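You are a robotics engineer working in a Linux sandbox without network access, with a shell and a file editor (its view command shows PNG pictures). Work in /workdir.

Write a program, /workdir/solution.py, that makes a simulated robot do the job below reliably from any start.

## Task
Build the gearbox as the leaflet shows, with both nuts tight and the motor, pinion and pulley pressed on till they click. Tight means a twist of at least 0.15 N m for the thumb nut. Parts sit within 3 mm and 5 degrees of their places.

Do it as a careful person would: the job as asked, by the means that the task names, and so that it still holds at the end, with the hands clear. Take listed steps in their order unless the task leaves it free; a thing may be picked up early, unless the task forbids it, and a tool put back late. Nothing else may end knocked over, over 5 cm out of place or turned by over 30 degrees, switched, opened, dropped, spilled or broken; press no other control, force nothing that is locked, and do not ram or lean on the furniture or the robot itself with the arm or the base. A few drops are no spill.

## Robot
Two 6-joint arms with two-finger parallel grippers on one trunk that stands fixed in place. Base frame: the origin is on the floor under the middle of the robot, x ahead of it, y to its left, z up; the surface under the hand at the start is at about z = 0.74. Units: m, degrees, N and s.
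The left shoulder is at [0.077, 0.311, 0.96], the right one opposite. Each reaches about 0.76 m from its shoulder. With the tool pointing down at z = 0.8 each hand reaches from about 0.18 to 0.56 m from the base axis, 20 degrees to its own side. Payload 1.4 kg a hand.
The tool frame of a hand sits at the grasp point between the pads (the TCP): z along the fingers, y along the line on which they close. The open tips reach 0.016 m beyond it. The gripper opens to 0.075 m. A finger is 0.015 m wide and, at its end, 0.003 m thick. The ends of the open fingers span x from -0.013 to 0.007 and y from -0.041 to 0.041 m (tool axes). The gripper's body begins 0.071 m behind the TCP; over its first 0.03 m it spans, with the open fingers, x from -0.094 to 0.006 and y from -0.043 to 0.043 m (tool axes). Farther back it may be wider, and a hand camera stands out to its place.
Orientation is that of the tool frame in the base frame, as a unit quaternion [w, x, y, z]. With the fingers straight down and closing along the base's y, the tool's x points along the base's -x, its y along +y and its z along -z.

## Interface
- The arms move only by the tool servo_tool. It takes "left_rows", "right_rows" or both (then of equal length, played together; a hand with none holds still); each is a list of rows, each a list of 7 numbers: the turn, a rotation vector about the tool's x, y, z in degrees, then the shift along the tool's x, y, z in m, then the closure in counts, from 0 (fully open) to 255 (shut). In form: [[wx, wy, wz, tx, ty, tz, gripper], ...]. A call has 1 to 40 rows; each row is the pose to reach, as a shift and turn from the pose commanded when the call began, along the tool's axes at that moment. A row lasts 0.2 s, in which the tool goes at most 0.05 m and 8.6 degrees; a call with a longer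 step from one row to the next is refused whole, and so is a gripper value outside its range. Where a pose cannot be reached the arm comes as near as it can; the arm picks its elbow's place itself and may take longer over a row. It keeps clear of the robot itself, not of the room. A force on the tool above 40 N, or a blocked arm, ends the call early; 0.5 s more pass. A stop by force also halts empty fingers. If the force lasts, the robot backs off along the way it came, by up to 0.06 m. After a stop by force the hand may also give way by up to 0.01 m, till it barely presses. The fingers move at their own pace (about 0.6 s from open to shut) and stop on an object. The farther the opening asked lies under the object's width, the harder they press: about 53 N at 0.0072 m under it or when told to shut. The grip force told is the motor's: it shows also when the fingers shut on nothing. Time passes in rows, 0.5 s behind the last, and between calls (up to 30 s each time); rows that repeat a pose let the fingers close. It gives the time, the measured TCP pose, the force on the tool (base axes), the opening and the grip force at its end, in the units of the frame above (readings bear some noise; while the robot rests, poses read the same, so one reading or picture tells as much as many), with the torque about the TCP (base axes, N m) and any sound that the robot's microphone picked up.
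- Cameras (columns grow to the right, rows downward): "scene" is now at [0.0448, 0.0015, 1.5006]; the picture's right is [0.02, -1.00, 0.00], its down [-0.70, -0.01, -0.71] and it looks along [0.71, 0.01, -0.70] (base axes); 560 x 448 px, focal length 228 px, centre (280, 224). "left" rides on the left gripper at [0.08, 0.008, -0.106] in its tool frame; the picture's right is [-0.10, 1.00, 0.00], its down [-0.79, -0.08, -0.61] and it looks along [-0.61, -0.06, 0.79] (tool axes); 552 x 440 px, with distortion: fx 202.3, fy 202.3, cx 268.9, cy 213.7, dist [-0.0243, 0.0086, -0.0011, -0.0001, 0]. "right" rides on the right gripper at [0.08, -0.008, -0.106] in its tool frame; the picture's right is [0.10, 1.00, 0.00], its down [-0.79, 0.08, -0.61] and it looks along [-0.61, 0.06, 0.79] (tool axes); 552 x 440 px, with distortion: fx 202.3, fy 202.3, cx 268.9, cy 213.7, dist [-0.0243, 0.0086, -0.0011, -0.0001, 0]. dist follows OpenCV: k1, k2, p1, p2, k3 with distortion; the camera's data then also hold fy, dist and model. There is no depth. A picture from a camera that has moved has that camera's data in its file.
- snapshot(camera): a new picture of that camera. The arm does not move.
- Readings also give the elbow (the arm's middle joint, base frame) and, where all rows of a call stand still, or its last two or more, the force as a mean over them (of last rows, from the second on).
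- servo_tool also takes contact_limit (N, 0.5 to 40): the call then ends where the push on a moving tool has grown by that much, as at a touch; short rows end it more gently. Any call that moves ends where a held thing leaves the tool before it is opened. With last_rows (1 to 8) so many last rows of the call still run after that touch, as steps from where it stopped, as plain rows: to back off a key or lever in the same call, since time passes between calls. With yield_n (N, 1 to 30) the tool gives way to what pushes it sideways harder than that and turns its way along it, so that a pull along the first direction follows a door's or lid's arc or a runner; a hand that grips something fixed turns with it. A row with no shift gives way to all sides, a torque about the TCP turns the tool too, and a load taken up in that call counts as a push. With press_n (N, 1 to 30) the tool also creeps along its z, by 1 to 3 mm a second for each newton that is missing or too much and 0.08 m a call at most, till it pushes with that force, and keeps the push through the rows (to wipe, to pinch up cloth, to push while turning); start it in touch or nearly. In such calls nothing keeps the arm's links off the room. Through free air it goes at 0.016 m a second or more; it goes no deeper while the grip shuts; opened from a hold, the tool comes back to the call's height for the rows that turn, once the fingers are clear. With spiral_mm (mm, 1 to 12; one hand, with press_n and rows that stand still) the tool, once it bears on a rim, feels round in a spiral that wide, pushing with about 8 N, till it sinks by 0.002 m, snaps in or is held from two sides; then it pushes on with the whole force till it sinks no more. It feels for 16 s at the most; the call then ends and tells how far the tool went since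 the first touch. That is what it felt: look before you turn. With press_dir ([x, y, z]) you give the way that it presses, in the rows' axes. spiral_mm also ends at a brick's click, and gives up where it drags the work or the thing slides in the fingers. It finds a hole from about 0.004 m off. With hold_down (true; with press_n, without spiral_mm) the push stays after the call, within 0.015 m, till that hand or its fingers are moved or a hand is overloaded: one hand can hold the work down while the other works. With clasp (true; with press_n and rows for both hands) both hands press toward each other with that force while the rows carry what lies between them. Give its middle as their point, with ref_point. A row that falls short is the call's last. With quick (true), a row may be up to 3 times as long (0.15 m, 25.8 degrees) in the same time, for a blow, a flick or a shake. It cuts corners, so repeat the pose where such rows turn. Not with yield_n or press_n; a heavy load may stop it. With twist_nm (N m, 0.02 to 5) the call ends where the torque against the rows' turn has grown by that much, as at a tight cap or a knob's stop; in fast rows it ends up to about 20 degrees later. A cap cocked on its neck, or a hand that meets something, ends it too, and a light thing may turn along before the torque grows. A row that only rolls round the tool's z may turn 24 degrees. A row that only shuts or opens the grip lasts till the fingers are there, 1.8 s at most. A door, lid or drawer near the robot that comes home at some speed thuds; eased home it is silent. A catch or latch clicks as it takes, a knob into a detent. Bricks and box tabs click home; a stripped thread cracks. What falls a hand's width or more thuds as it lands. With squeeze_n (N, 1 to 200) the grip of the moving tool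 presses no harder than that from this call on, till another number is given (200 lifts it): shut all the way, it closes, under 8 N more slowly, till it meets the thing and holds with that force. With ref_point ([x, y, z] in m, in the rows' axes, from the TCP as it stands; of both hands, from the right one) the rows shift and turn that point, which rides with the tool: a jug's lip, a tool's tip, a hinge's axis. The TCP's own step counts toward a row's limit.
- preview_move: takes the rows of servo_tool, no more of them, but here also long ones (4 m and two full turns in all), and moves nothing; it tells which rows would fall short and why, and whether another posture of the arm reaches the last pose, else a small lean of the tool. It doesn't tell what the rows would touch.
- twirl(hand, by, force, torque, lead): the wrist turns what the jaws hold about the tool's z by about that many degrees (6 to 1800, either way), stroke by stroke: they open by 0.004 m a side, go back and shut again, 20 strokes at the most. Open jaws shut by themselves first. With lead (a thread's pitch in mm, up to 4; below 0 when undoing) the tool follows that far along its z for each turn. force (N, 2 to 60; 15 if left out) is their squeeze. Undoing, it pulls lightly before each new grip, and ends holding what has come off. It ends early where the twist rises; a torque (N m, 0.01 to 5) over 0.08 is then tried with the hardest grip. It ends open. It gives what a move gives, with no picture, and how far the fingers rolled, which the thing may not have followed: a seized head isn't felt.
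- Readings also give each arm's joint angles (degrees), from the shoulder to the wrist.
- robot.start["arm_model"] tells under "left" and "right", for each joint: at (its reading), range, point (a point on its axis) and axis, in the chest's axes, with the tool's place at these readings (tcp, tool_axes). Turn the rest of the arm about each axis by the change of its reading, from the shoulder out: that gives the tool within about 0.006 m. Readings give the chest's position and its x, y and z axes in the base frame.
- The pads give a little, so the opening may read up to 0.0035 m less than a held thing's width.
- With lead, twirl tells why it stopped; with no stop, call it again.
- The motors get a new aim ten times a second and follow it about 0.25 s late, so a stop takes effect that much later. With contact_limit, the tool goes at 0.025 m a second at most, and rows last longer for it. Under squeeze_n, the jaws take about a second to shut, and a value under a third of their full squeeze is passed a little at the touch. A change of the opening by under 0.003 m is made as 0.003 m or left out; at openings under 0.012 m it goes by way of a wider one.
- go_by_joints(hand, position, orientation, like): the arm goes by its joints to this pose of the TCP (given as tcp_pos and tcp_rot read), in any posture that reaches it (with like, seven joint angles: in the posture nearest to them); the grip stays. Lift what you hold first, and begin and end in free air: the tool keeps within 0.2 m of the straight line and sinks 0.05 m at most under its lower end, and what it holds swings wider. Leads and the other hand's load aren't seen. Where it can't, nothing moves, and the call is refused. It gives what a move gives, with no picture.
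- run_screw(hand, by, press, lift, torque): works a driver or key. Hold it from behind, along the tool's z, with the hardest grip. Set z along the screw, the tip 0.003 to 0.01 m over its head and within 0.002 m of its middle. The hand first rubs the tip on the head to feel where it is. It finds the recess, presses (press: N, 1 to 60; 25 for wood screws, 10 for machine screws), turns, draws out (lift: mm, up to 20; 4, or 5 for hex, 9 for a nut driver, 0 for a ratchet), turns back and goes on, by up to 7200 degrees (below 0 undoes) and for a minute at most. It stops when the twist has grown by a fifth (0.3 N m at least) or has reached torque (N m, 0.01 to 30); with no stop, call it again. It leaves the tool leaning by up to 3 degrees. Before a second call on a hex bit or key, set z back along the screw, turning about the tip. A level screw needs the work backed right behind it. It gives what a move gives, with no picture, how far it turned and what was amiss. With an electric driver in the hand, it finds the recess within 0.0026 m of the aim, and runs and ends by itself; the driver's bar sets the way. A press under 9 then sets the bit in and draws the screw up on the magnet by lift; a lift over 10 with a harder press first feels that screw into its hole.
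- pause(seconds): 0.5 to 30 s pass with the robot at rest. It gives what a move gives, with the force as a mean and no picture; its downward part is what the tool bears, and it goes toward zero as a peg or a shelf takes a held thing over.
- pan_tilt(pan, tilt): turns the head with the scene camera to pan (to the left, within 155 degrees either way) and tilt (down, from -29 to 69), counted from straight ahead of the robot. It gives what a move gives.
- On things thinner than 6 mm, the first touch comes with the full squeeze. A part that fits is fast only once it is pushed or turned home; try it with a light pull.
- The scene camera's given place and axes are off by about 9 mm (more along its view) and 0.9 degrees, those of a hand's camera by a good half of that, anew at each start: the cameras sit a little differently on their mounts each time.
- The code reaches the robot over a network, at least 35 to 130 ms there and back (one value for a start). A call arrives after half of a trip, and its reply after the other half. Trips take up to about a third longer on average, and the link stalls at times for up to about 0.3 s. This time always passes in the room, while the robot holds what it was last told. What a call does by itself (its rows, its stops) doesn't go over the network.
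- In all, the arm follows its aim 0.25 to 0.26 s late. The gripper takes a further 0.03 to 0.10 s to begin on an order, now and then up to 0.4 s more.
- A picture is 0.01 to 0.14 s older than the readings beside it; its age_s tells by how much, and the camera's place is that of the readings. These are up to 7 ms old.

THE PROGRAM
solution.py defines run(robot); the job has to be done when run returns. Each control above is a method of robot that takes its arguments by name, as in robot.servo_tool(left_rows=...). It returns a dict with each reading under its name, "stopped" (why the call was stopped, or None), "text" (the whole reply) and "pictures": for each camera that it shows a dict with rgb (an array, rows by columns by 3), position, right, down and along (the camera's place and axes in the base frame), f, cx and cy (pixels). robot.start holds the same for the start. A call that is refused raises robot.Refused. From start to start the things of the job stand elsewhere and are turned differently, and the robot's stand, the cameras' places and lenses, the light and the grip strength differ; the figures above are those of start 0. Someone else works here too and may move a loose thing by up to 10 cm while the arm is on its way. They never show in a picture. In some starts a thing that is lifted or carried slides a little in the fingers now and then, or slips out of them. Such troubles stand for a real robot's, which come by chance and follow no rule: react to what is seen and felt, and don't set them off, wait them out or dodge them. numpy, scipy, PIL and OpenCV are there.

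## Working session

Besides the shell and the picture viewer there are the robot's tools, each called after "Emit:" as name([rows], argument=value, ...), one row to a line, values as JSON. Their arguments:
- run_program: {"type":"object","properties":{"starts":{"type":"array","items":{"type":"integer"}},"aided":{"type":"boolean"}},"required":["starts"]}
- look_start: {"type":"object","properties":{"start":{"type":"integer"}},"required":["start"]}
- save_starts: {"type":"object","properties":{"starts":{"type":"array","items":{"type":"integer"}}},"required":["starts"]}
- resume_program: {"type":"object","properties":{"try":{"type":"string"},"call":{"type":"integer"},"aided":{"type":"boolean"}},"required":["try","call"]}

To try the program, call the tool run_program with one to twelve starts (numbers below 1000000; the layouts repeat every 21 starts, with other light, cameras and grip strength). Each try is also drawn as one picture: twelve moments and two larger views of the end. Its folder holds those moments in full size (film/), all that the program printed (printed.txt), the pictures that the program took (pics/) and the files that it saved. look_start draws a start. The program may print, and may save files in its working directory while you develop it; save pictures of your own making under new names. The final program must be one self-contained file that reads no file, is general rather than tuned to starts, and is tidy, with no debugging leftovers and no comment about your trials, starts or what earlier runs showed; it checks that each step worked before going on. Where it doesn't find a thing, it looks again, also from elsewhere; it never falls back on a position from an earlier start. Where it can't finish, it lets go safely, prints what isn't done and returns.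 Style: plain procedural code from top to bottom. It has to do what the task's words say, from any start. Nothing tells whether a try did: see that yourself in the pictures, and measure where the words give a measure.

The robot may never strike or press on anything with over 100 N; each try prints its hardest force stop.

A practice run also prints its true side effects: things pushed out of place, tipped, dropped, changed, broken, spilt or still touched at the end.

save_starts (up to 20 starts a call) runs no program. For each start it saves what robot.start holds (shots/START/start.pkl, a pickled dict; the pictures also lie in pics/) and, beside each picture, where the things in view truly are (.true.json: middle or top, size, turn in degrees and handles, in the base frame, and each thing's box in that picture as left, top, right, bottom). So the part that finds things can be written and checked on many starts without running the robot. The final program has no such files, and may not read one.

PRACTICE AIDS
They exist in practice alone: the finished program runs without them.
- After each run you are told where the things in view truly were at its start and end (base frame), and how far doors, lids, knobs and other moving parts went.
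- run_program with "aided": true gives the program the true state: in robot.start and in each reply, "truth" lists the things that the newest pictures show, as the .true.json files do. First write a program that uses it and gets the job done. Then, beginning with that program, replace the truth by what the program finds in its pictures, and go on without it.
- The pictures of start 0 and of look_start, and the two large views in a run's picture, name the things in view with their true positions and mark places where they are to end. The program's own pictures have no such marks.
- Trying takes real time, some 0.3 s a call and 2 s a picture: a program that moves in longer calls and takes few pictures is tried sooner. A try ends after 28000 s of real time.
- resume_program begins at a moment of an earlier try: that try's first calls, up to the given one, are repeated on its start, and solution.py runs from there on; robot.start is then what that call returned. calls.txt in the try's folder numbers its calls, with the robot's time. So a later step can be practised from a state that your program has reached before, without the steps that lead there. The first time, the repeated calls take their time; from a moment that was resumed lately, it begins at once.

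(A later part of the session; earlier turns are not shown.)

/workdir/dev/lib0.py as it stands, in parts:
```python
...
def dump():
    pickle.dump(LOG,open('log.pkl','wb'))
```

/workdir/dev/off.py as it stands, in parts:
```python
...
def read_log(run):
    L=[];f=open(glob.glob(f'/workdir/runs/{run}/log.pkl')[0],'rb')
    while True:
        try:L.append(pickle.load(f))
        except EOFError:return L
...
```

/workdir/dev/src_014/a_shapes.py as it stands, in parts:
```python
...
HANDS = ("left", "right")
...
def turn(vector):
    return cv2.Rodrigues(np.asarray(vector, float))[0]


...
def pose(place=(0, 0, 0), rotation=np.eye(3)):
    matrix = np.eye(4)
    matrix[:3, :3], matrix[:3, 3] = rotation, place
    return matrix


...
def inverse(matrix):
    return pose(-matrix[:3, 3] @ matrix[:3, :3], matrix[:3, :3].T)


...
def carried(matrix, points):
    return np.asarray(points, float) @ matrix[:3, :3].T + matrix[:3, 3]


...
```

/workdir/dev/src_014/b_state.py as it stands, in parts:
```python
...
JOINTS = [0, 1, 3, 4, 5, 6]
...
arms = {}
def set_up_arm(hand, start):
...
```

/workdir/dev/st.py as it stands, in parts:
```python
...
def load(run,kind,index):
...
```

```bash
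cd /workdir && cat dev/hooks.py dev/common.py | head -150; cat dev/st.py; sed -n 1,60p dev/snap.py
```

```text
# ---- development logging
import pickle as _pk, time as _tm, traceback as _tb
np.set_printoptions(precision=2,suppress=True,linewidth=220)
_LOG=[];_TXT=open('dev.txt','w',buffering=1)
_T0=_tm.perf_counter();_W={}
def note(*a): print('[%d %.0f %.0f]'%(len(_LOG),job.get('reply',{}).get('clock',0),_tm.perf_counter()-_T0),*a,file=_TXT)
class _Spy:
    def __init__(s,robot): s.r=robot;s.start=robot.start;s.Refused=robot.Refused;s.f=open('log.pkl','wb');s.add('start',{},robot.start)
    def add(s,n,k,r):
        r=dict(r)
        if n!='start' and 'pictures' in r: r['pictures']={c:{a:b for a,b in p.items() if a!='rgb'} for c,p in r['pictures'].items()}
        _LOG.append(n);_pk.dump((n,k,r,{h:arms[h].get('aim') for h in arms}),s.f);s.f.flush()
        if 'truth' in r: job['truth']=r['truth']
    def __getattr__(s,n):
        def f(**k):
            t=_tm.perf_counter();r=getattr(s.r,n)(**k);t=_tm.perf_counter()-t;_W[n]=_W.get(n,0)+t;s.add(n,k,dict(r,wall=t))
            if r.get('heard'): note('HEARD',r['heard'])
            if r.get('stopped') or 'reach' in r.get('text',''): note('STOP',r.get('stopped'),[l for l in r['text'].split('\n') if 'reach' in l])
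            return r
        return f
TRUE={'blue gear':(-85,245,0),'white gear':(-3,245,0),'yellow gear':(79,245,0),'motor':(-95,165,0),'pinion':(-35,165,8),'long spacer':(25,165,0),'short spacer':(85,165,0),'bridge':(100,2.5,10),
 'first nut':(-95,-170,0),'second nut':(-35,-170,0),'first sleeve':(25,-170,0),'second sleeve':(85,-170,0),'red gear':(-85,-245,0),'pulley':(10,-245,0)}
TN={'blue gear':'blue double gear','white gear':'white double gear','yellow gear':'yellow double gear','motor':'gearbox motor','pinion':'pinion gear','bridge':'bridge bar','first nut':'thumb nut','second nut':'thumb nut','first sleeve':'pillar sleeve','second sleeve':'pillar sleeve','red gear':'red output gear','pulley':'output pulley'}
def truth(name):
    c=carried(where(name),(0,0,height_of(name)/2))
    ts=[(np.array(t['centre'])*1000-(550,25,765),t['tilt'],t['yaw']) for t in job.get('truth',[]) if t['name']==TN.get(name,name)]
    if not ts: return ''
    t=min(ts,key=lambda t:np.linalg.norm(t[0]-c))
    return 'err %s tilt %s yaw %s'%(c-t[0],t[1],t[2])
def lean_of(name): return np.degrees(where(name)[:2,2])
def note_status(tag,h,name):
    r=job['reply'];note('   '+tag,offset_of(name),'F',r[h+'_ft_force'],'M',r[h+'_moment'],'lead',np.degrees(arms[h]['aim']-arms[h]['angles']),'gap %.1f'%arms[h]['gap'],r[h+'_finger_force'])
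def note_held(h,name,seen):
    note('   held',np.round(seen,2).tolist(),offset_of(name),'tilt',lean_of(name),'yaw %.1f'%heading_of(where(name)),'in hand',frames[name]['local'][:3,3],'%.1f'%np.degrees(np.arctan2(-frames[name]['local'][0,2],-frames[name]['local'][2,2])),truth(name))
def note_misses(h,v):
    job["views"]=job.get("views",[])[-1:]+[v]*int(v["sound"])
    bad=[(n,*np.round(agreement([v],n),2).tolist()) for n in PARTS if frames[n]['solids'] and agreement([v],n)[1]>=12 and agreement([v],n)[0]<.35]
    if bad: note('      unseen',h,bad)
def check_survey():
    for n in PARTS:
        ts=[TRUE[m] for m in TRUE if m==n or ('nut' in n and 'nut' in m) or ('sleeve' in n and 'sleeve' in m)]
        e=min(np.linalg.norm(where(n)[:3,3]-t) for t in ts)
        if e>5 or not frames[n]['solids']: note('SURVEY OFF',n,e)
def which_start(robot):
    p=np.array(robot.start['left_tcp_pos']+robot.start['right_tcp_pos'])
    d=np.abs(np.array(STARTS)-p).max(1);return int(d.argmin()) if d.min()<.002 else -1
STARTS=[[0.2649, 0.4615, 0.9813, 0.2963, -0.1529, 1.0037], [0.2627, 0.4589, 1.0257, 0.2643, -0.4631, 0.9826], [0.2643, 0.4625, 0.9799, 0.2629, -0.4659, 0.9803], [0.2638, 0.4624, 0.9794, 0.2624, -0.4654, 0.9837], [0.2626, 0.4612, 0.9801, 0.2928, -0.1595, 0.9818], [0.2647, 0.4627, 1.0117, 0.2638, -0.4642, 1.0111], [0.2644, 0.4621, 0.9793, 0.2602, -0.4634, 0.9796], [0.2623, 0.4608, 0.9791, 0.2627, -0.4664, 0.9795], [0.2637, 0.4619, 0.9798, 0.2631, -0.4657, 0.9807], [0.2639, 0.4624, 0.9799, 0.2627, -0.4655, 0.9789], [0.2635, 0.4616, 0.9805, 0.2623, -0.466, 0.9804], [0.2633, 0.4613, 0.9796, 0.2622, -0.4653, 1.0071], [0.2648, 0.4631, 1.0139, 0.2625, -0.4663, 0.9808], [0.2637, 0.4621, 0.9787, 0.2609, -0.4628, 1.032], [0.262, 0.4596, 1.0054, 0.263, -0.4657, 0.9835], [0.2623, 0.4599, 1.0062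, 0.2605, -0.4639, 0.979], [0.2641, 0.4628, 0.9802, 0.2601, -0.4622, 1.011], [0.2642, 0.4622, 0.9801, 0.2626, -0.466, 0.9796], [0.2625, 0.4598, 1.0216, 0.2622, -0.4651, 0.9835], [0.2625, 0.4598, 1.0264, 0.2635, -0.4647, 0.9805]]
def note_fit(h,deg,share,surprise,fing):
    if deg>.1 or share<.62 or surprise>3.5 or fing: note('      fit',h,deg,'%.2f %.1f'%(share,surprise),np.round(fing,2))
# loads a kept state into the current src
import os;os.environ.setdefault('SRC','a-i')
from off import *
import off
exec(open('/workdir/dev/common.py').read().split('def note_status')[0])
off.truth=truth;off.lean_of=lean_of;off.note=lambda *a:print('  ',*a);off.note_misses=lambda *a:0
_C={}
def load(run,kind,index):
    if run not in _C: _C.clear();_C[run]=pickle.load(open(f'/workdir/runs/{run}/states.pkl','rb'))+(read_log(run),)
    ST,PIC,L=_C[run]
    n,i,a,fr,cov,ar,pa=next(s for s in ST if s[0]==kind and s[1]>=index)
    frames.clear();frames.update({x:dict(y,solids=list(y['solids'])) for x,y in fr.items()});belief['covariance']=cov.copy()
    import copy;arms.clear();arms.update(copy.deepcopy(ar))
    for k in PARTS: PARTS[k].update(tried=pa[k]['tried'],fast=pa[k]['fast'])
    job['reply']=L[i-1][2];job['i']=i
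    def tp(c):
        j=next(j for j in range(job['i'],len(L)) if L[j][0]=='snapshot' and L[j][1]['camera']==c);r=L[j][2];job['i']=j+1
        for h in HANDS: read_arm(h,next(L[m][2] for m in range(j,-1,-1) if L[m][0]!='snapshot'))
        job['truth']=r.get('truth',[])
        return dict(r['pictures'][c],rgb=np.array(Image.open(PIC[j]).convert('RGB')))
    off.take_picture=tp;off.call=lambda *a,**k:0
    return i,a
# snap.py RUN : replays a run's own solution.py on its log and keeps the state at the start of some functions
import sys,glob,pickle,os,copy,numpy as np
from PIL import Image
d=glob.glob(f'/workdir/runs/{sys.argv[1]}')[0]
L=[];f=open(d+'/log.pkl','rb')
while True:
    try:L.append(pickle.load(f))
    except EOFError:break
os.makedirs('/tmp/rp'+sys.argv[1],exist_ok=True);os.chdir('/tmp/rp'+sys.argv[1])
G={'__name__':'x'};exec(compile(open(d+'/solution.py').read(),'sol','exec'),G)
files={c:sorted(glob.glob(f'{d}/pics/*_{c}.png'),key=lambda f:int(os.path.basename(f).split('_')[0]))[1:] for c in('left','right','scene')}
PIC={};ST=[]
class R:
    class Refused(Exception):pass
    start=L[0][2];i=0
    def __getattr__(s,n):
        def f(**k):
            R.i+=1;m,kk,r,_=L[R.i];assert m==n,(R.i,m,n)
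            r=dict(r);r.pop('wall',0)
            for c in list(r.get('pictures',{})):
                PIC[R.i]=files[c].pop(0);r['pictures']=dict(r['pictures']);r['pictures'][c]=dict(r['pictures'][c],rgb=np.array(Image.open(PIC[R.i]).convert('RGB')))
            return r
        return f
def wrap(n):
    g=G[n]
    def w(*a,**k):
        fr={x:dict(y,solids=list(y['solids'])) for x,y in G['frames'].items()}
        ST.append((n,R.i+1,a if n!='inspect' else a[:1],fr,G['belief']['covariance'].astype(np.float64).copy(),copy.deepcopy(G['arms']),copy.deepcopy(G['PARTS'])))
        return g(*a,**k)
    G[n]=w
for n in('fit_part','put_down','inspect','travel','survey','look','confirm'): wrap(n)
try:G['run'](R())
except BaseException as e:print(repr(e))
pickle.dump((ST,PIC),open(d+'/states.pkl','wb'));print(sys.argv[1],len(ST),R.i,len(L))
```

View /workdir/runs/014_start27/film/10_1111s.png

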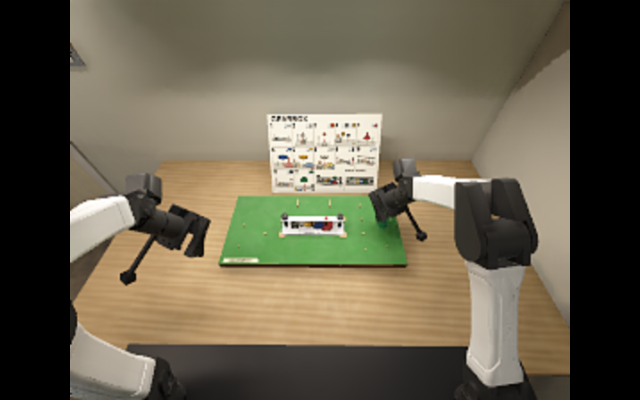

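View /workdir/runs/014_start27/film/11_1239s.png

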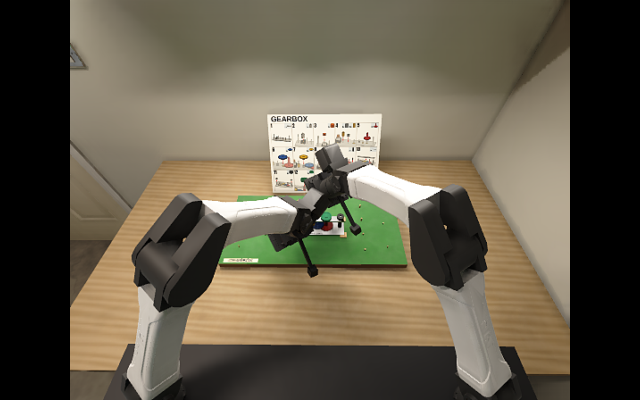

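```bash
cd /workdir && cat dev/off.py; sed -n 1,200p dev/mock.py
```

```text
# offline helpers
import sys,pickle,glob,json,time,os
from PIL import Image
def load_src(names='abc'):
    src=''.join(open(f).read() for f in sorted(glob.glob('/workdir/src/[%s]_*.py'%names)))
    open('/tmp/lib.py','w').write(src)
    exec(compile(src,'/tmp/lib.py','exec'),globals())
def note(*a): pass
def note_misses(*a): pass
def note_fit(*a): pass
load_src(os.environ.get('SRC','a-g'))
np.set_printoptions(precision=2,suppress=True,linewidth=200)
TRUE={'blue gear':(-85,245,0),'white gear':(-3,245,0),'yellow gear':(79,245,0),'motor':(-95,165,0),'pinion':(-35,165,8),'long spacer':(25,165,0),'short spacer':(85,165,0),'bridge':(100,2.5,10),
 'first nut':(-95,-170,0),'second nut':(-35,-170,0),'first sleeve':(25,-170,0),'second sleeve':(85,-170,0),'red gear':(-85,-245,0),'pulley':(10,-245,0)}
def draw(view,edges,k=3,crop=None):
    im=cv2.resize((np.clip(view['light'],0,1)**(1/2.2)*255).astype(np.uint8),None,fx=k,fy=k,interpolation=cv2.INTER_CUBIC)
    eye=where(view['frame']);pl=[where(n) for n in frames]
    X=np.array([carried(pl[f],l) for f,l in zip(edges['frame'],edges['local'])]).reshape(-1,3)
    for p,r in zip(project(view,eye,X),edges.get('miss',np.zeros(len(X)))):
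        col=(0,255,255) if abs(r)<.4 else (255,255,0) if abs(r)<1 else (255,0,0)
        cv2.circle(im,tuple(np.round(((p+.5)*k-.5)*16).astype(int)),12,col,-1,cv2.LINE_AA,4)
    if 'scene' not in view['frame']: im=im[::-1,::-1]
    if crop: im=im[crop[1]*k:crop[3]*k,crop[0]*k:crop[2]*k]
    return im
def save(ims,cols=1,name='/tmp/a.png'):
    h=max(i.shape[0] for i in ims);w=max(i.shape[1] for i in ims)
    W=np.zeros((h*((len(ims)+cols-1)//cols),w*cols,3),np.uint8)
    for k,i in enumerate(ims): W[k//cols*h:k//cols*h+i.shape[0],k%cols*w:k%cols*w+i.shape[1]]=i
    Image.fromarray(W).save(name)
def true_world(start):
    frames.clear();arms.clear();belief['covariance']=np.zeros((0,0))
    frames['board']=dict(parent=None,local=pose(),solids=board())
    set_frame('base',None,pose((-550,-25,-765)),spread(5,(.2,.2,.5)))
    set_frame('plate',None,pose((-5,2.5,0)),spread((1,1,0),(0,0,.3)),plate())
    for h in HANDS:set_up_hand(h,start)
    for n,s in part_shapes().items(): set_frame(n,None,pose(TRUE[n]),spread((1,1,0),(0,0,1 if n in('bridge','motor') else 0)),s)
def read_log(run):
    L=[];f=open(glob.glob(f'/workdir/runs/{run}/log.pkl')[0],'rb')
    while True:
        try:L.append(pickle.load(f))
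        except EOFError:return L
def picture(run,i,L):
    n,k,r,_=L[i];c=k['camera'];fs=sorted(glob.glob(f'/workdir/runs/{run}/pics/*_{c}.png'))
    fs=[f for f in fs if not os.path.basename(f).startswith('000')]
    j=sum(1 for x in L[1:i] if c in x[2].get('pictures',{}))
    return dict(r['pictures'][c],rgb=np.array(Image.open(fs[j]).convert('RGB')))
def views_of(run): return pickle.load(open(glob.glob(f'/workdir/runs/{run}/views.pkl')[0],'rb'))
def stage(d,parts=True):
    "flat world with the poses of a dumped look"
    frames.clear();belief['covariance']=np.zeros((0,0))
    sol={'board':board(),'plate':plate(),**SHAPES}
    for h in HANDS:
        sol[h+' palm']=palm(SIDE[h])
        for s in(-1,1): sol[h,s]=finger(s)
    for n,T in d['poses'].items():
        if n in HANDS: n=n+' palm'
        if n in SHAPES and not parts: continue
        frames[n]=dict(parent=None,local=T,solids=sol.get(n,[]))
    v=make_view(d['hand'],dict(d['pic'],rgb=np.array(Image.open(d['file']).convert('RGB'))));v['eye']=d['eye']
    return v
def stage2(d,parts=()):
    "flat world with the poses of a dumped look (surveys.pkl)"
    frames.clear();belief['covariance']=np.zeros((0,0))
    sol={'board':board(),'plate':plate(),**SHAPES}
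    for h in HANDS:
        sol[h+' palm']=palm(SIDE[h])
        for s in(-1,1): sol[h,s]=finger(s)
    for n,T in d['poses'].items():
        if n in HANDS: n=n+' palm'
        if n in SHAPES and n not in parts: continue
        frames[n]=dict(parent=None,local=T,solids=sol.get(n,[]))
    v=make_view(d['hand'],d['pic']);v['eye']=d['eye']
    v['hands']=[x for x in scenery() if x[2]['stuff'] in('hand','finger','lens')]
    for h in HANDS: frames.pop(h+' palm')
    return v
# mock.py START [trouble ...] : runs /workdir/solution.py on a crude kinematic stand-in, to catch errors in the logic
import os,sys
os.environ['SRC']='a-f'
import numpy as np,pickle,glob,cv2,time
from PIL import Image
src=''.join(open(f).read() for f in sorted(glob.glob('/workdir/src/[a-f]_*.py')));exec(src)
exec(open('/workdir/dev/common.py').read().split('def truth')[0])
k=int(sys.argv[1]);TR=sys.argv[2:];rng=np.random.default_rng(k)
start=pickle.load(open(f'/workdir/shots/{k}/start.pkl','rb'));B=pose((-550,-25,-765))
P={n:pose(TRUE[n])@yawed(90*(n=='motor')) for n in TRUE};PL=pose((-5,2.5,0));held={};clicked=set()
A={}
for h in HANDS:
    set_up_arm(h,start);q=backward(h,read_pose(h,start),np.radians(start[h+'_joint angles'])[JOINTS])[0]
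    m=inverse(read_pose(h,start))@camera_pose(start['pictures'][h])
    A[h]=dict(q=q,aim=q.copy(),err=np.radians(rng.normal(0,1.3,6)),gap=75.,mount=m,tm=m@pose(rng.normal(0,2,3),turn(np.radians(rng.normal(0,.3,3)))))
def tool(h): return B@forward(h,A[h]['q']+A[h]['err'])[0]
def seatp(n): return PL@pose((0,PARTS[n]['y'],PARTS[n]['seat']))
def pin_of(n):
    return seatp(n) if 'nut' not in n and 'sleeve' not in n else min((seatp(m) for m in PARTS if m[-3:]==n[-3:]),key=lambda s:np.linalg.norm(s[:2,3]-P[n][:2,3]))
def rgb(stuff,top):
    a,b,l=COLOURS.get(stuff,COLOURS['finger'])[top];v=np.exp([a,0,b]);v=v/v.mean()*115*np.exp(l);return np.clip(v-12,0,255)
def render(pic,eye):
    v=dict(focal=np.array([pic['f'],pic.get('fy',pic['f'])]),centre=np.array([pic['cx'],pic['cy']]),lens=np.array(pic.get('dist',np.zeros(5)),float))
    sol=[('b',pose(),s) for s in BO]+[('p',PL,s) for s in PLS]+[(n,P[n],s) for n in P for s in SHAPES[n]]
    for h in HANDS:
        T=tool(h);sol+=[(h,T,s) for s in PALM[h]]+[(h,T@pose((0,sd*A[h]['gap']/2,0)),s) for sd in(-1,1) for s in FI[sd]]
    H,W=pic['rgb'].shape[:2];key=(H,W,pic['f'])
    if key not in RAYS: RAYS[key]=rays(v,pose(),np.argwhere(np.ones((H,W)))[:,::-1]*1.)
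    d,hit,nor=cast(eye[:3,3],RAYS[key]@eye[:3,:3].T,sol)
    tab=np.array([[rgb(s['stuff'],t) for t in(0,1)] for _,_,s in sol]+[[rgb('room',0)]*2])
    im=tab[hit,(nor[:,2]>.7)*1].reshape(H,W,3)
    return np.clip(cv2.GaussianBlur(im,(0,0),.7)+rng.normal(0,1.5,im.shape),0,255).astype(np.uint8)
RAYS={};BO=board();PLS=plate();PALM={h:palm(SIDE[h]) for h in HANDS};FI={s:finger(s) for s in(-1,1)}
S=dict(clock=0,heard=None,on={},z={})
def drop(n,lying=False):
    s=pin_of(n)
    if S['on'].get(n):
        z=S['z'].get(n,s[2,3]) if 'nut' in n else s[2,3] if n in clicked or not (n in PRESSED) else P[n][2,3]
        P[n]=pose((*s[:2,3],z))@yawed(heading_of(P[n]));return
    R=P[n][:3,:3];yaw=heading_of(P[n])
    rest=pose(rotation=turn((np.radians(RESTS[n][1]),0,0))) if n!='bridge' and (lying or R[2,2]<.9) else pose()
    if R[2,2]<.9: yaw=np.degrees(np.arctan2(R[0,2],-R[1,2]))
    if R[2,2]<-.9 and n not in('motor','red gear'): rest=pose(rotation=turn((np.pi,0,0)))
    if R[2,2]<-.9 and n in EITHER_WAY: rest=pose()
    x,y=P[n][:2,3];g=8 if abs(x+5)<35 and abs(y-2.5)<107 else 10 if n=='bridge' and abs(x-100)<14 else 0
    P[n]=pose((x,y,g-carried(rest,corners_of(n))[:,2].min()))@yawed(yaw)@rest
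def step(h,goal,closure):
    a=A[h];a['aim']=backward(h,goal,a['aim'])[0]
    lo,hi=arms[h]['limits'].T
    if ((a['aim']<lo)|(a['aim']>hi)).any(): print('MOCK limit',h,np.degrees(a['aim']).round(),'at %.0f'%S['clock'])
    a['q']=np.clip(a['q'],a['aim']-DRAG,a['aim']+DRAG);want=75*(1-closure/255);stop=None
    if h in held:
        n,loc=held[h];T=tool(h)@loc;s=pin_of(n);off=T[:3,3]-s[:3,3];ent=PARTS[n]['entry'];fix=np.zeros(3)
        if T[2,3]>ent+.2: S['on'][n]=False
        if T[2,3]<ent and np.hypot(*off[:2])<.8: S['on'][n]=True
        if S['on'].get(n):
            fix[:2]=-off[:2];floor=s[2,3]
            if (n in PRESSED) and n not in clicked:
                if T[2,3]<floor-2.5: clicked.add(n);S['heard']='snap'
                else: floor+=3
            if 'nut' in n:
                dy=(heading_of(T)-heading_of(P[n])+180)%360-180
                z=S['z'].get(n,ent-5.5)+dy/360*3;S['mz']=S.get('mz',0)+.1 if z<s[2,3] and dy<-.5 else S.get('mz',0)
                S['z'][n]=floor=np.clip(z,s[2,3],ent-5.5);fix[2]=floor-T[2,3] if T[2,3]<ent-4.5 else 0
            else: fix[2]=max(0,floor-T[2,3])
        elif np.hypot(*off[:2])<6: fix[2]=max(0,ent-T[2,3])
        else: fix[2]=max(0,-carried(T,corners_of(n))[:,2].min())
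        for it in range(3 if fix.any() else 0):
            tw=forward(h,a['q']+a['err'])[1];now=(tool(h)@loc)[:3,3]
            if not it: tgt=now+fix
            J=(tw[:3]-cross_matrix(now+(550,25,765))@tw[3:])[fix!=0];W=np.diag(1/STIFFNESS)
            a['q']=a['q']+W@J.T@np.linalg.solve(J@W@J.T,(tgt-now)[fix!=0])
        P[n]=tool(h)@loc
        far=np.linalg.norm(P[n][:2,3]-S['from'][:2])
        for t in list(TR):
            kind,who=t.split(':')[:2]
            if who==n and far>30 and kind in('slide','drop','topple','flip'):
                TR.remove(t);print('MOCK',t)
                if kind=='slide': held[h]=n,pose((2,0,3),turn((0,.14,0)))@loc
                else:
                    del held[h];a['gap']=0;stop='the held thing left the tool'
                    if kind=='flip': P[n]=P[n]@pose(rotation=turn((np.pi,0,0)))
                    if len(t.split(':'))>2: x,y,yaw=eval(t.split(':')[2]);P[n]=pose((x,y,0))@yawed(yaw)@(pose(rotation=turn((np.pi,0,0))) if kind=='flip' else pose())
                    drop(n,kind=='topple')
        if h in held and want>a['gap']+1: del held[h];drop(n);S['mz']=0
    if h not in held:
        T=tool(h)
        if want<a['gap']:
            for n in P:
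                c=carried(inverse(T)@P[n],np.vstack([s['ribs'] for s in SHAPES[n]]+[np.linspace(s['corners'],s['corners']*(1,1,0)+UP*s['middle'][2],4).reshape(-1,3) for s in SHAPES[n]]))
                m=(c[:,2]<16)&(c[:,2]>-6)&(c[:,0]<7)&(c[:,0]>-4.3-(16-c[:,2])*.9)&(abs(c[:,1])<a['gap']/2+1)
                if m.sum()>1 and np.ptp(c[m,1])>max(want,4):
                    loc=inverse(T)@P[n];loc[1,3]-=(c[m,1].max()+c[m,1].min())/2;held[h]=n,loc;a['gap']=np.ptp(c[m,1])-1.5;S['from']=P[n][:3,3].copy();break
        if h not in held: a['gap']=want
        for t in list(TR):
            kind,who=t.split(':')[:2]
            if kind=='move' and np.linalg.norm(T[:3,3]-P[who][:3,3])<70:
                TR.remove(t);print('MOCK',t);x,y,yaw=eval(t.split(':')[2]);P[who]=pose((x,y,0))@yawed(yaw);drop(who)
    # collisions of the hand
    T=tool(h);hs=[(h,T,s) for s in PALM[h]]+[(h,T@pose((0,sd*(a['gap']/2+1),0)),s) for sd in(-1,1) for s in FI[sd]]
    if T[2,3]<110:
        rest=[('b',pose(),s) for s in BO]+[('p',PL,s) for s in PLS]+[(n,P[n],s) for n in P for s in SHAPES[n] if n!=held.get(h,[0])[0]]
        c=clearance(hs,rest,0)
        if c<-.7 and S['clock']>S.get('hit',0)+5: S['hit']=S['clock'];print('MOCK hit %s %.1f'%(h,c),{x[0] for x in rest if clearance(hs,[x],0)<-.7},'at %.0f'%S['clock'])
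    return stop
def reply(stop=None,pics={}):
    r=dict(clock=S['clock'],stopped=stop,text='',pictures=pics)
    if S['heard']: r['heard']=S['heard'];S['heard']=None
    for h in HANDS:
        T=forward(h,A[h]['q'])[0]
        r.update({h+'_tcp_pos':(T[:3,3]/1000).tolist(),h+'_tcp_rot':np.roll(Rotation.from_matrix(T[:3,:3]).as_quat(),1).tolist(),h+'_ft_force':[0,0,0],h+'_moment':[0,0,S.get('mz',0)],h+'_finger_gap':A[h]['gap']/1000,h+'_finger_force':0,h+'_joint angles':np.degrees(np.insert(A[h]['q'],2,0)).tolist()})
    if pics: r['truth']=[dict(name=TN.get(n,n),centre=((carried(P[n],(0,0,height_of(n)/2))+(550,25,765))/1000).tolist(),tilt=round(np.degrees(np.arccos(min(1,P[n][2,2])))),yaw=round(heading_of(P[n]))) for n in P]
    return r
class R:
    class Refused(Exception):pass
    start=start
    def pan_tilt(s,**k): return reply()
    def pause(s,**k): return reply()
    def go_by_joints(s,hand,position,orientation,like):
        a=A[hand];a['aim']=np.radians(like)[JOINTS];step(hand,forward(hand,a['aim'])[0],255*(1-a['gap']/75)+30*(hand in held));S['clock']+=2;return reply()
    def servo_tool(s,**k):
        stop=None;c0={h:forward(h,A[h]['aim'])[0] for h in HANDS}
        rows={h:k[h+'_rows'] for h in HANDS if h+'_rows' in k};n=len(list(rows.values())[0]);assert 1<=n<=40
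        for i in range(n):
            for h in rows:
                w=rows[h][i];g=c0[h]@pose(np.array(w[3:6])*1000,turn(np.radians(w[:3])));assert 0<=w[6]<=255
                u=rows[h][i-1] if i else [0]*7;assert row_count(pose(np.array(u[3:6])*1000,turn(np.radians(u[:3]))),inverse(c0[h])@g,50,8.6)<=(3 if k.get('quick') else 1)
                stop=stop or step(h,g,w[6])
            S['clock']+=.2
            if stop: break
        S['clock']+=.5;return reply(stop)
    def snapshot(s,camera):
        pic=dict(start['pictures'][camera])
        if camera=='scene': eye=B@camera_pose(pic)
        else:
            T=forward(camera,A[camera]['q'])[0]@A[camera]['mount'];eye=tool(camera)@A[camera]['tm']
            pic.update(position=(T[:3,3]/1000).tolist(),right=T[:3,0].tolist(),down=T[:3,1].tolist(),along=T[:3,2].tolist())
        pic['rgb']=render(pic,eye);Image.fromarray(pic['rgb']).save('last_%s.png'%camera);return reply(None,{camera:pic})
os.makedirs(f'/tmp/mock{k}',exist_ok=True);os.chdir(f'/tmp/mock{k}')
G={'__name__':'x'};exec(compile(open('/workdir/solution.py').read(),'/workdir/solution.py','exec'),G)
t=time.time();G['run'](R());print('clock %.0f real %.0f'%(S['clock'],time.time()-t))
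for n in P: print(n,(P[n][:3,3]-pin_of(n)[:3,3]).round(1),end='; ')
```

```bash
cd /workdir/dev && cat > t1.py <<'E'
import os;os.environ['SRC']='a-i'
from off import *
L=read_log('014_start27');st=L[0][2]
for h in HANDS:
    set_up_arm(h,st);a=arms[h]
    print(h);print(carried(inverse(a['tool']),a['points']).round(0));print((a['axes']@a['tool'][:3,:3]).round(2));print(a['points'].round(0),np.degrees(a['zero']))
for i,(n,k,r,aims) in enumerate(L):
    if 'other arm' in r.get('text',''):
        print(i,[x for x in k if 'rows' in x],[ (h,np.round(r[h+'_tcp_pos'],3).tolist(),r[h+'_joint angles']) for h in HANDS][0:2]) if i in(609,610,647,648,649,651,660) else 0
print(L[610][2]['text'])
E
python3 t1.py
```

```text
left
[[ 206. -163.   59.]
 [ 189. -152.   19.]
 [ 169. -136. -244.]
 [ -44.    1. -240.]
 [ -77.   21. -166.]
 [ -44.   -0. -131.]]
[[ 0.   -0.01  1.  ]
 [ 0.54  0.84  0.01]
 [ 0.54  0.84  0.01]
 [ 0.54  0.84  0.01]
 [-0.84  0.54  0.  ]
 [-0.    0.   -1.  ]]
[[  60.  300.  919.]
 [  77.  311.  960.]
 [  97.  324. 1223.]
 [ 308.  462. 1220.]
 [ 342.  484. 1147.]
 [ 309.  463. 1111.]] [-33.07   5.32  98.98  75.36  90.5  -32.68]
right
[[ 201.  164.   87.]
 [ 185.  152.   47.]
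 [ 166.  137. -216.]
 [ -44.   -1. -240.]
 [ -77.  -22. -166.]
 [ -44.   -0. -131.]]
[[-0.   -0.01 -1.  ]
 [-0.55  0.84 -0.01]
 [-0.55  0.84 -0.01]
 [-0.55  0.84 -0.01]
 [ 0.84  0.55 -0.  ]
 [ 0.    0.    1.  ]]
[[  60. -300.  919.]
 [  76. -311.  960.]
 [  94. -323. 1223.]
 [ 304. -460. 1249.]
 [ 338. -482. 1175.]
 [ 305. -461. 1140.]] [-33.31   4.65  93.22  81.69  90.54 -33.26]
609 ['right_rows'] [('left', [0.46, 0.104, 0.832], [35.3, 38.0, 0.0, 91.0, 39.2, 128.0, 65.0]), ('right', [0.541, -0.014, 0.84], [29.1, 51.7, 0.0, 64.9, 32.8, 79.6, -18.0])]
610 ['right_rows'] [('left', [0.46, 0.104, 0.832], [35.3, 38.0, 0.0, 91.0, 39.2, 128.0, 65.0]), ('right', [0.541, -0.014, 0.84], [29.1, 51.7, 0.0, 64.9, 32.8, 79.6, -18.0])]
647 ['right_rows'] [('left', [0.46, 0.104, 0.831], [35.3, 38.1, 0.0, 91.1, 38.9, 128.1, 65.0]), ('right', [0.538, -0.012, 0.875], [31.3, 43.2, 0.0, 74.4, 24.8, 91.0, 1.1])]
648 ['right_rows'] [('left', [0.46, 0.104, 0.831], [35.3, 38.0, 0.0, 91.1, 38.9, 128.1, 65.0]), ('right', [0.539, -0.012, 0.882], [31.3, 42.8, 0.0, 73.5, 25.8, 91.2, 1.1])]
651 ['left_rows'] [('left', [0.458, 0.105, 0.831], [35.3, 38.0, 0.0, 91.1, 39.5, 128.1, 65.0]), ('right', [0.54, -0.012, 0.877], [31.1, 42.9, 0.0, 74.6, 24.1, 90.8, 1.3])]
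660 ['right_rows'] [('left', [0.459, 0.104, 0.833], [35.3, 37.9, 0.0, 90.9, 39.5, 128.1, 65.0]), ('right', [0.539, -0.011, 0.895], [31.3, 41.9, 0.0, 72.3, 27.3, 91.0, 1.0])]
clock: 1139.7
left_tcp_pos: [0.4602, 0.1041, 0.8324]
left_tcp_rot: [0.311, -0.274, 0.9, 0.133]
left_ft_force: [-0.9, 0.6, 1.2]
left_moment: [0.01, 0.08, -0.01]
left_finger_gap: 0.075
left_finger_force: 0.0
left_joint angles: [35.3, 38.0, 0.0, 91.0, 39.2, 128.0, 65.0]
left_elbow: [0.2089, 0.1952, 1.1679]
right_tcp_pos: [0.5406, -0.0137, 0.8397]
right_tcp_rot: [0.253, -0.406, 0.871, 0.112]
right_ft_force: [0.4, -0.2, 8.6]
right_moment: [-0.02, 0.0, 0.0]
right_finger_gap: 0.035
right_finger_force: 60.2
right_joint angles: [29.1, 51.7, 0.0, 64.9, 32.8, 79.6, -18.0]
right_elbow: [0.2592, -0.1902, 1.1238]
right hand out of reach, approached as far as the arm can: row 1 (row 1: the arm would meet the other arm; short by 0.038 m and 6.0 degrees)
right joints allow a turn about the tool's z of: [140.0, 0.0]
chest position: [-0.0004, 0.0001, 0.96]
chest axes: [[1.0, 0.0, 0.0002], [0.0, 1.0, 0.0], [-0.0002, 0.0, 1.0]]
head pan, tilt: [0.1, 50.0]
```

```bash
cd /workdir/dev && cat > t2.py <<'E'
import os;os.environ['SRC']='a-i'
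from off import *
def spine(hand,angles):
    arm,link,pts=arms[hand],np.eye(4),[]
    for axis,point,angle in zip(arm['axes'],arm['points'],angles-arm['zero']):
        pts.append(carried(link,point));R=turn(axis*angle);link=link@pose(point-R@point,R)
    T=link@arm['tool']
    return np.array([pts[2],pts[3],carried(T,(-44,0,-166)),carried(T,(-44,0,-80)),carried(T,(0,0,0))]),T
def dists(a,b):
    A=np.linspace(a[:-1],a[1:],12,axis=1);B=np.linspace(b[:-1],b[1:],12,axis=1)
    return np.linalg.norm(A[:,None,:,None]-B[None,:,None,:],axis=-1).min((2,3))
rows=[]
for d in sorted(glob.glob('/workdir/runs/01[234]_*')):
    run=os.path.basename(d);L=read_log(run);st=L[0][2]
    for h in HANDS:set_up_arm(h,st)
    best=[]
    for i,(n,k,r,aims) in enumerate(L):
        if n!='servo_tool' or i+1>=len(L): continue
        q={h:np.radians(r[h+'_joint angles'])[JOINTS] for h in HANDS}
        aim={h:L[i+1][3].get(h) if L[i+1][3].get(h) is not None else q[h] for h in HANDS}
        # next call's stored aims are those before that call
        D=dists(spine('left',aim['left'])[0],spine('right',aim['right'])[0]);D0=dists(spine('left',q['left'])[0],spine('right',q['right'])[0])
        bad='other arm' in r['text']
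        rows.append((run,i,bad,D,D0))
    R=[x for x in rows if x[0]==run]
    j=min(R,key=lambda x:x[3][:3,:3].min())
    print(run,j[1],j[2],j[3][:3,:3].min().round(),np.unravel_index(j[3][:3,:3].argmin(),(3,3)),j[4][:3,:3].min().round())
for x in rows:
    if x[2] and x[1] in(610,618,647,648,649,651,660): print(x[1]);print(x[4].round())
pickle.dump(rows,open('/tmp/armd.pkl','wb'))
E
python3 t2.py 2>&1 | sed 's/np.int64//g'
```

```text
012_start0 53 False 133.0 ((2), (2)) 133.0
012_start1 117 False 142.0 ((2), (2)) 142.0
012_start10 34 False 194.0 ((1), (1)) 194.0
012_start11 238 False 149.0 ((2), (2)) 150.0
012_start2 56 False 165.0 ((2), (2)) 166.0
012_start3 53 False 131.0 ((2), (2)) 133.0
012_start4 225 False 148.0 ((2), (2)) 148.0
012_start5 118 False 148.0 ((2), (2)) 153.0
012_start6 103 False 141.0 ((2), (2)) 145.0
012_start7 54 False 162.0 ((2), (2)) 161.0
012_start8 114 False 135.0 ((2), (2)) 135.0
012_start9 84 False 182.0 ((2), (2)) 182.0
013_start12 34 False 161.0 ((2), (2)) 162.0
013_start13 250 False 142.0 ((2), (2)) 143.0
013_start14 244 False 134.0 ((2), (2)) 137.0
013_start15 411 False 134.0 ((2), (2)) 135.0
013_start16 138 False 145.0 ((2), (2)) 146.0
013_start17 66 False 150.0 ((2), (2)) 151.0
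014_start14 213 False 139.0 ((2), (2)) 140.0
014_start17 576 False 151.0 ((2), (2)) 152.0
014_start22 492 False 140.0 ((2), (2)) 141.0
014_start24 257 False 132.0 ((2), (2)) 133.0
014_start27 668 True 127.0 ((1), (2)) 128.0
014_start31 440 False 140.0 ((2), (2)) 141.0
610
[[154. 154. 169. 208.]
 [153. 145. 144. 158.]
 [161. 145. 137. 137.]
 [217. 173. 138. 137.]]
618
[[155. 155. 170. 209.]
 [153. 146. 145. 159.]
 [162. 146. 138. 138.]
 [218. 173. 139. 138.]]
647
[[143. 136. 139. 180.]
 [143. 129. 128. 140.]
 [165. 131. 128. 132.]
 [233. 178. 139. 133.]]
648
[[144. 136. 138. 177.]
 [144. 130. 129. 140.]
 [169. 133. 129. 133.]
 [238. 182. 142. 133.]]
651
[[145. 138. 141. 181.]
 [145. 131. 130. 142.]
 [167. 134. 130. 135.]
 [236. 181. 143. 136.]]
660
[[148. 136. 137. 172.]
 [148. 132. 131. 139.]
 [176. 138. 132. 134.]
 [246. 190. 146. 134.]]
```

```bash
cd /workdir/dev && cat > t3.py <<'E'
import pickle,numpy as np
np.set_printoptions(precision=0,suppress=True,linewidth=200)
rows=pickle.load(open('/tmp/armd.pkl','rb'))
ok=[x for x in rows if x[0]!='014_start27' or x[1]<600]
D=np.array([np.minimum(x[3],x[3].T) for x in ok]);print(D.min(0))
for a,b in((0,0),(0,1),(0,2),(1,1),(1,2)):
    o=np.argsort(D[:,a,b]);seen=[]
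    for j in o:
        if ok[j][0] not in [s[0] for s in seen]: seen.append((ok[j][0],ok[j][1],round(D[j,a,b])))
        if len(seen)>5:break
    print(a,b,seen)
for x in rows:
    if x[0]=='014_start27' and 600<x[1]<670: print(x[1],int(x[2]),np.minimum(x[3],x[3].T)[[0,0,0,1,1,2],[0,1,2,1,2,2]],np.minimum(x[4],x[4].T)[[0,0,0,1,1,2],[0,1,2,1,2,2]]) if x[1]<612 or x[1]>636 else 0
E
python3 t3.py
```

```text
[[159. 151. 151. 166.]
 [151. 138. 135. 144.]
 [151. 135. 131. 129.]
 [166. 144. 129. 123.]]
0 0 [('014_start22', 42, 159), ('014_start27', 94, 162), ('014_start31', 88, 166), ('013_start15', 39, 167), ('013_start14', 84, 167), ('012_start4', 84, 168)]
0 1 [('014_start27', 102, 151), ('014_start24', 586, 155), ('013_start14', 512, 157), ('012_start3', 57, 157), ('014_start22', 43, 158), ('012_start5', 120, 158)]
0 2 [('014_start27', 102, 151), ('014_start24', 586, 155), ('013_start14', 512, 157), ('012_start3', 57, 157), ('012_start5', 120, 157), ('012_start8', 117, 161)]
1 1 [('013_start14', 244, 138), ('012_start8', 114, 143), ('012_start3', 53, 144), ('014_start24', 257, 145), ('012_start0', 56, 145), ('013_start15', 411, 146)]
1 2 [('013_start14', 244, 135), ('012_start8', 117, 141), ('012_start0', 57, 141), ('012_start3', 31, 142), ('014_start24', 256, 142), ('013_start15', 411, 145)]
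603 0 [154. 153. 164. 145. 143. 136.] [155. 154. 165. 146. 144. 137.]
604 0 [154. 154. 165. 146. 143. 137.] [156. 155. 166. 148. 144. 138.]
605 0 [153. 152. 162. 145. 143. 136.] [155. 154. 164. 146. 144. 137.]
606 0 [155. 153. 160. 145. 143. 137.] [155. 154. 163. 146. 144. 138.]
607 0 [155. 152. 159. 144. 144. 137.] [154. 153. 162. 145. 143. 137.]
608 0 [156. 147. 149. 142. 142. 140.] [154. 153. 161. 145. 144. 137.]
609 1 [155. 154. 164. 146. 144. 138.] [154. 153. 161. 145. 144. 137.]
610 1 [155. 154. 164. 146. 144. 138.] [154. 153. 161. 145. 144. 137.]
611 1 [155. 154. 164. 146. 144. 138.] [154. 153. 161. 145. 144. 137.]
637 0 [155. 154. 162. 146. 145. 138.] [156. 151. 156. 145. 145. 140.]
638 0 [159. 157. 163. 151. 145. 141.] [157. 154. 160. 147. 147. 141.]
643 0 [159. 158. 167. 151. 146. 141.] [157. 154. 159. 147. 147. 141.]
645 0 [144. 136. 139. 129. 128. 128.] [144. 138. 143. 130. 129. 129.]
646 1 [143. 136. 139. 128. 127. 127.] [143. 138. 142. 129. 128. 128.]
647 1 [143. 136. 140. 129. 128. 128.] [143. 136. 139. 129. 128. 128.]
648 1 [145. 136. 139. 131. 129. 129.] [144. 136. 138. 130. 129. 129.]
649 0 [142. 139. 145. 129. 128. 128.] [145. 138. 141. 131. 130. 130.]
650 1 [142. 138. 145. 129. 128. 128.] [145. 138. 141. 131. 130. 130.]
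651 1 [142. 138. 145. 129. 128. 128.] [145. 138. 141. 131. 130. 130.]
652 1 [147. 137. 139. 133. 132. 132.] [148. 137. 139. 133. 132. 133.]
653 1 [146. 136. 138. 132. 131. 131.] [146. 136. 138. 131. 130. 130.]
654 1 [148. 136. 137. 133. 132. 133.] [148. 137. 138. 134. 133. 133.]
655 0 [142. 138. 145. 129. 128. 128.] [144. 138. 141. 131. 129. 129.]
656 1 [142. 138. 145. 129. 128. 128.] [144. 138. 141. 131. 130. 130.]
657 1 [142. 138. 145. 129. 128. 128.] [144. 138. 141. 131. 130. 130.]
658 0 [152. 139. 140. 136. 135. 136.] [150. 138. 139. 135. 134. 134.]
659 1 [147. 136. 137. 132. 131. 131.] [147. 136. 137. 132. 131. 131.]
660 1 [147. 136. 137. 132. 131. 132.] [148. 136. 137. 132. 131. 132.]
661 1 [145. 137. 140. 132. 131. 131.] [145. 137. 140. 132. 130. 130.]
662 0 [153. 139. 139. 137. 136. 137.] [147. 138. 139. 133. 132. 132.]
663 1 [144. 136. 139. 131. 129. 129.] [144. 136. 139. 130. 129. 129.]
664 1 [146. 136. 138. 132. 131. 131.] [145. 136. 138. 131. 129. 129.]
665 1 [144. 135. 137. 131. 130. 130.] [145. 136. 138. 131. 130. 130.]
666 1 [146. 135. 137. 131. 131. 131.] [145. 136. 137. 131. 130. 130.]
667 0 [142. 138. 145. 129. 128. 128.] [144. 136. 140. 130. 128. 128.]
668 1 [141. 138. 145. 128. 127. 127.] [144. 137. 140. 130. 128. 128.]
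669 1 [141. 138. 146. 128. 127. 127.] [143. 137. 140. 130. 128. 128.]
```

```bash
cd /workdir/dev && cat s10.py && python3 - <<'E'
import os;os.environ['SRC']='a-i'
from off import *
L=read_log('014_start14')
for i in range(294,308):
    n,k,r,_=L[i];print(i,n,k.get('camera',''),[ (t['name'],t['centre'],t['tilt'],t['yaw']) for t in r.get('truth',[]) if t['name'] in('thumb nut','gearbox plate','bridge bar','base plate') or 'plate' in t['name']])
E
```

```text
from st import *
import sys
run=sys.argv[1];ims=[]
for a in sys.argv[4:]:
    idx,crop=a.split(':');i,ar=load(run,'look',int(idx)-1);h=ar[0];v=look(h)
    print(i+1,h,v['sound'],[(n,'%.2f/%d'%agreement([v],n)) for n in ('board','plate',(h,-1),(h,1),*[n for n in PARTS if frames[n]['parent'] in HANDS])])
    ims.append(draw(v,v['edges'],int(sys.argv[3]),eval(crop)))
save(ims,int(sys.argv[2]))
294 servo_tool  [('bridge bar', [0.544, 0.028, 0.815], 0, -90.0), ('thumb nut', [0.455, -0.145, 0.772], 0, -90.0), ('thumb nut', [0.545, 0.123, 0.836], 1, -69.0), ('gearbox plate', [0.544, 0.028, 0.797], 0, -90.0)]
295 servo_tool  [('bridge bar', [0.544, 0.028, 0.815], 0, -90.0), ('thumb nut', [0.455, -0.145, 0.772], 0, -90.0), ('thumb nut', [0.544, 0.122, 0.834], 1, -69.0), ('gearbox plate', [0.544, 0.028, 0.797], 0, -90.0)]
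296 snapshot left [('bridge bar', [0.544, 0.028, 0.815], 0, -90.0), ('thumb nut', [0.455, -0.145, 0.772], 0, -90.0), ('thumb nut', [0.544, 0.122, 0.834], 1, -69.0), ('gearbox plate', [0.544, 0.028, 0.797], 0, -90.0)]
297 snapshot right [('bridge bar', [0.544, 0.028, 0.815], 0, -90.0), ('thumb nut', [0.455, -0.145, 0.772], 0, -90.0), ('thumb nut', [0.544, 0.122, 0.834], 1, -69.0), ('gearbox plate', [0.544, 0.028, 0.797], 0, -90.0)]
298 servo_tool  [('bridge bar', [0.544, 0.028, 0.816], 0, -90.0), ('thumb nut', [0.455, -0.145, 0.772], 0, -90.0), ('thumb nut', [0.544, 0.121, 0.831], 0, -69.0), ('gearbox plate', [0.544, 0.028, 0.797], 0, -90.0)]
299 servo_tool  [('bridge bar', [0.544, 0.028, 0.816], 0, -90.0), ('thumb nut', [0.455, -0.145, 0.772], 0, -90.0), ('thumb nut', [0.544, 0.121, 0.831], 0, -68.0), ('gearbox plate', [0.544, 0.028, 0.797], 0, -90.0)]
300 servo_tool  [('bridge bar', [0.544, 0.028, 0.815], 0, -90.0), ('thumb nut', [0.455, -0.145, 0.772], 0, -90.0), ('thumb nut', [0.544, 0.121, 0.831], 0, -66.0), ('gearbox plate', [0.544, 0.028, 0.797], 0, -90.0)]
301 servo_tool  [('bridge bar', [0.544, 0.028, 0.815], 0, -90.0), ('thumb nut', [0.455, -0.145, 0.772], 0, -90.0), ('thumb nut', [0.545, 0.121, 0.831], 0, 162.0), ('gearbox plate', [0.545, 0.028, 0.797], 0, -90.0)]
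302 snapshot left [('bridge bar', [0.544, 0.028, 0.815], 0, -90.0), ('thumb nut', [0.455, -0.145, 0.772], 0, -90.0), ('thumb nut', [0.545, 0.121, 0.831], 0, 162.0), ('gearbox plate', [0.545, 0.028, 0.797], 0, -90.0)]
303 servo_tool  [('bridge bar', [0.541, 0.028, 0.819], 2, -88.0), ('thumb nut', [0.455, -0.145, 0.772], 0, -90.0), ('thumb nut', [0.539, 0.12, 0.838], 2, 162.0), ('gearbox plate', [0.542, 0.029, 0.801], 2, -88.0)]
304 servo_tool  [('bridge bar', [0.507, 0.031, 0.815], 1, -64.0), ('thumb nut', [0.455, -0.145, 0.772], 0, -90.0), ('thumb nut', [0.466, 0.115, 0.831], 0, -102.0), ('gearbox plate', [0.506, 0.032, 0.797], 0, -64.0)]
305 snapshot left [('bridge bar', [0.507, 0.031, 0.815], 0, -64.0), ('thumb nut', [0.455, -0.145, 0.772], 0, -90.0), ('thumb nut', [0.466, 0.115, 0.831], 0, -102.0), ('gearbox plate', [0.506, 0.032, 0.797], 0, -64.0)]
306 pause  [('bridge bar', [0.507, 0.031, 0.815], 0, -64.0), ('thumb nut', [0.455, -0.145, 0.772], 0, -90.0), ('thumb nut', [0.466, 0.115, 0.831], 0, -102.0), ('gearbox plate', [0.506, 0.032, 0.797], 0, -64.0)]
307 snapshot left [('bridge bar', [0.507, 0.031, 0.815], 0, -64.0), ('thumb nut', [0.455, -0.145, 0.772], 0, -90.0), ('thumb nut', [0.466, 0.115, 0.831], 0, -102.0), ('gearbox plate', [0.506, 0.032, 0.797], 0, -64.0)]
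```

```bash
cd /workdir/dev && sed -i 's/^try:G\[.run.\](R())/R.stop=int(sys.argv[2]) if len(sys.argv)>2 else 10**9\n&/; s/R.i+=1;m,kk,r,_=L\[R.i\];/R.i+=1;assert R.i<R.stop;m,kk,r,_=L[R.i];/' snap.py && (OMP_NUM_THREADS=1 timeout 500 python3 snap.py 014_start14 310 & OMP_NUM_THREADS=1 timeout 500 python3 snap.py 014_start27 662; wait)
```

```text
At the first nut: the first nut has not caught the thread.
At the first nut: the left arm was stopped (stopped in row 3 (left hand): the force on the tool passed its limit at 50 N (the readings are from after the stop); the commanded pose is now the measured one).
AssertionError()
014_start14 242 310 496
At the pulley: the left arm was stopped (None).
At the pulley: the right arm was stopped (None).
AssertionError((649, 'servo_tool', 'go_by_joints'))
014_start27 359 649 676
```

```bash
cd /workdir/dev && python3 s10.py 014_start14 2 3 '297:(130,60,420,330)' '303:(130,60,420,330)'
```

```text
297 left True [('board', '0.81/310'), ('plate', '0.64/206'), (('left', -1), '0.87/11'), (('left', 1), '0.85/12'), ('first nut', '0.78/46')]
303 left True [('board', '0.78/452'), ('plate', '0.78/213'), (('left', -1), '1.00/11'), (('left', 1), '0.68/12'), ('first nut', '0.19/46')]
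```

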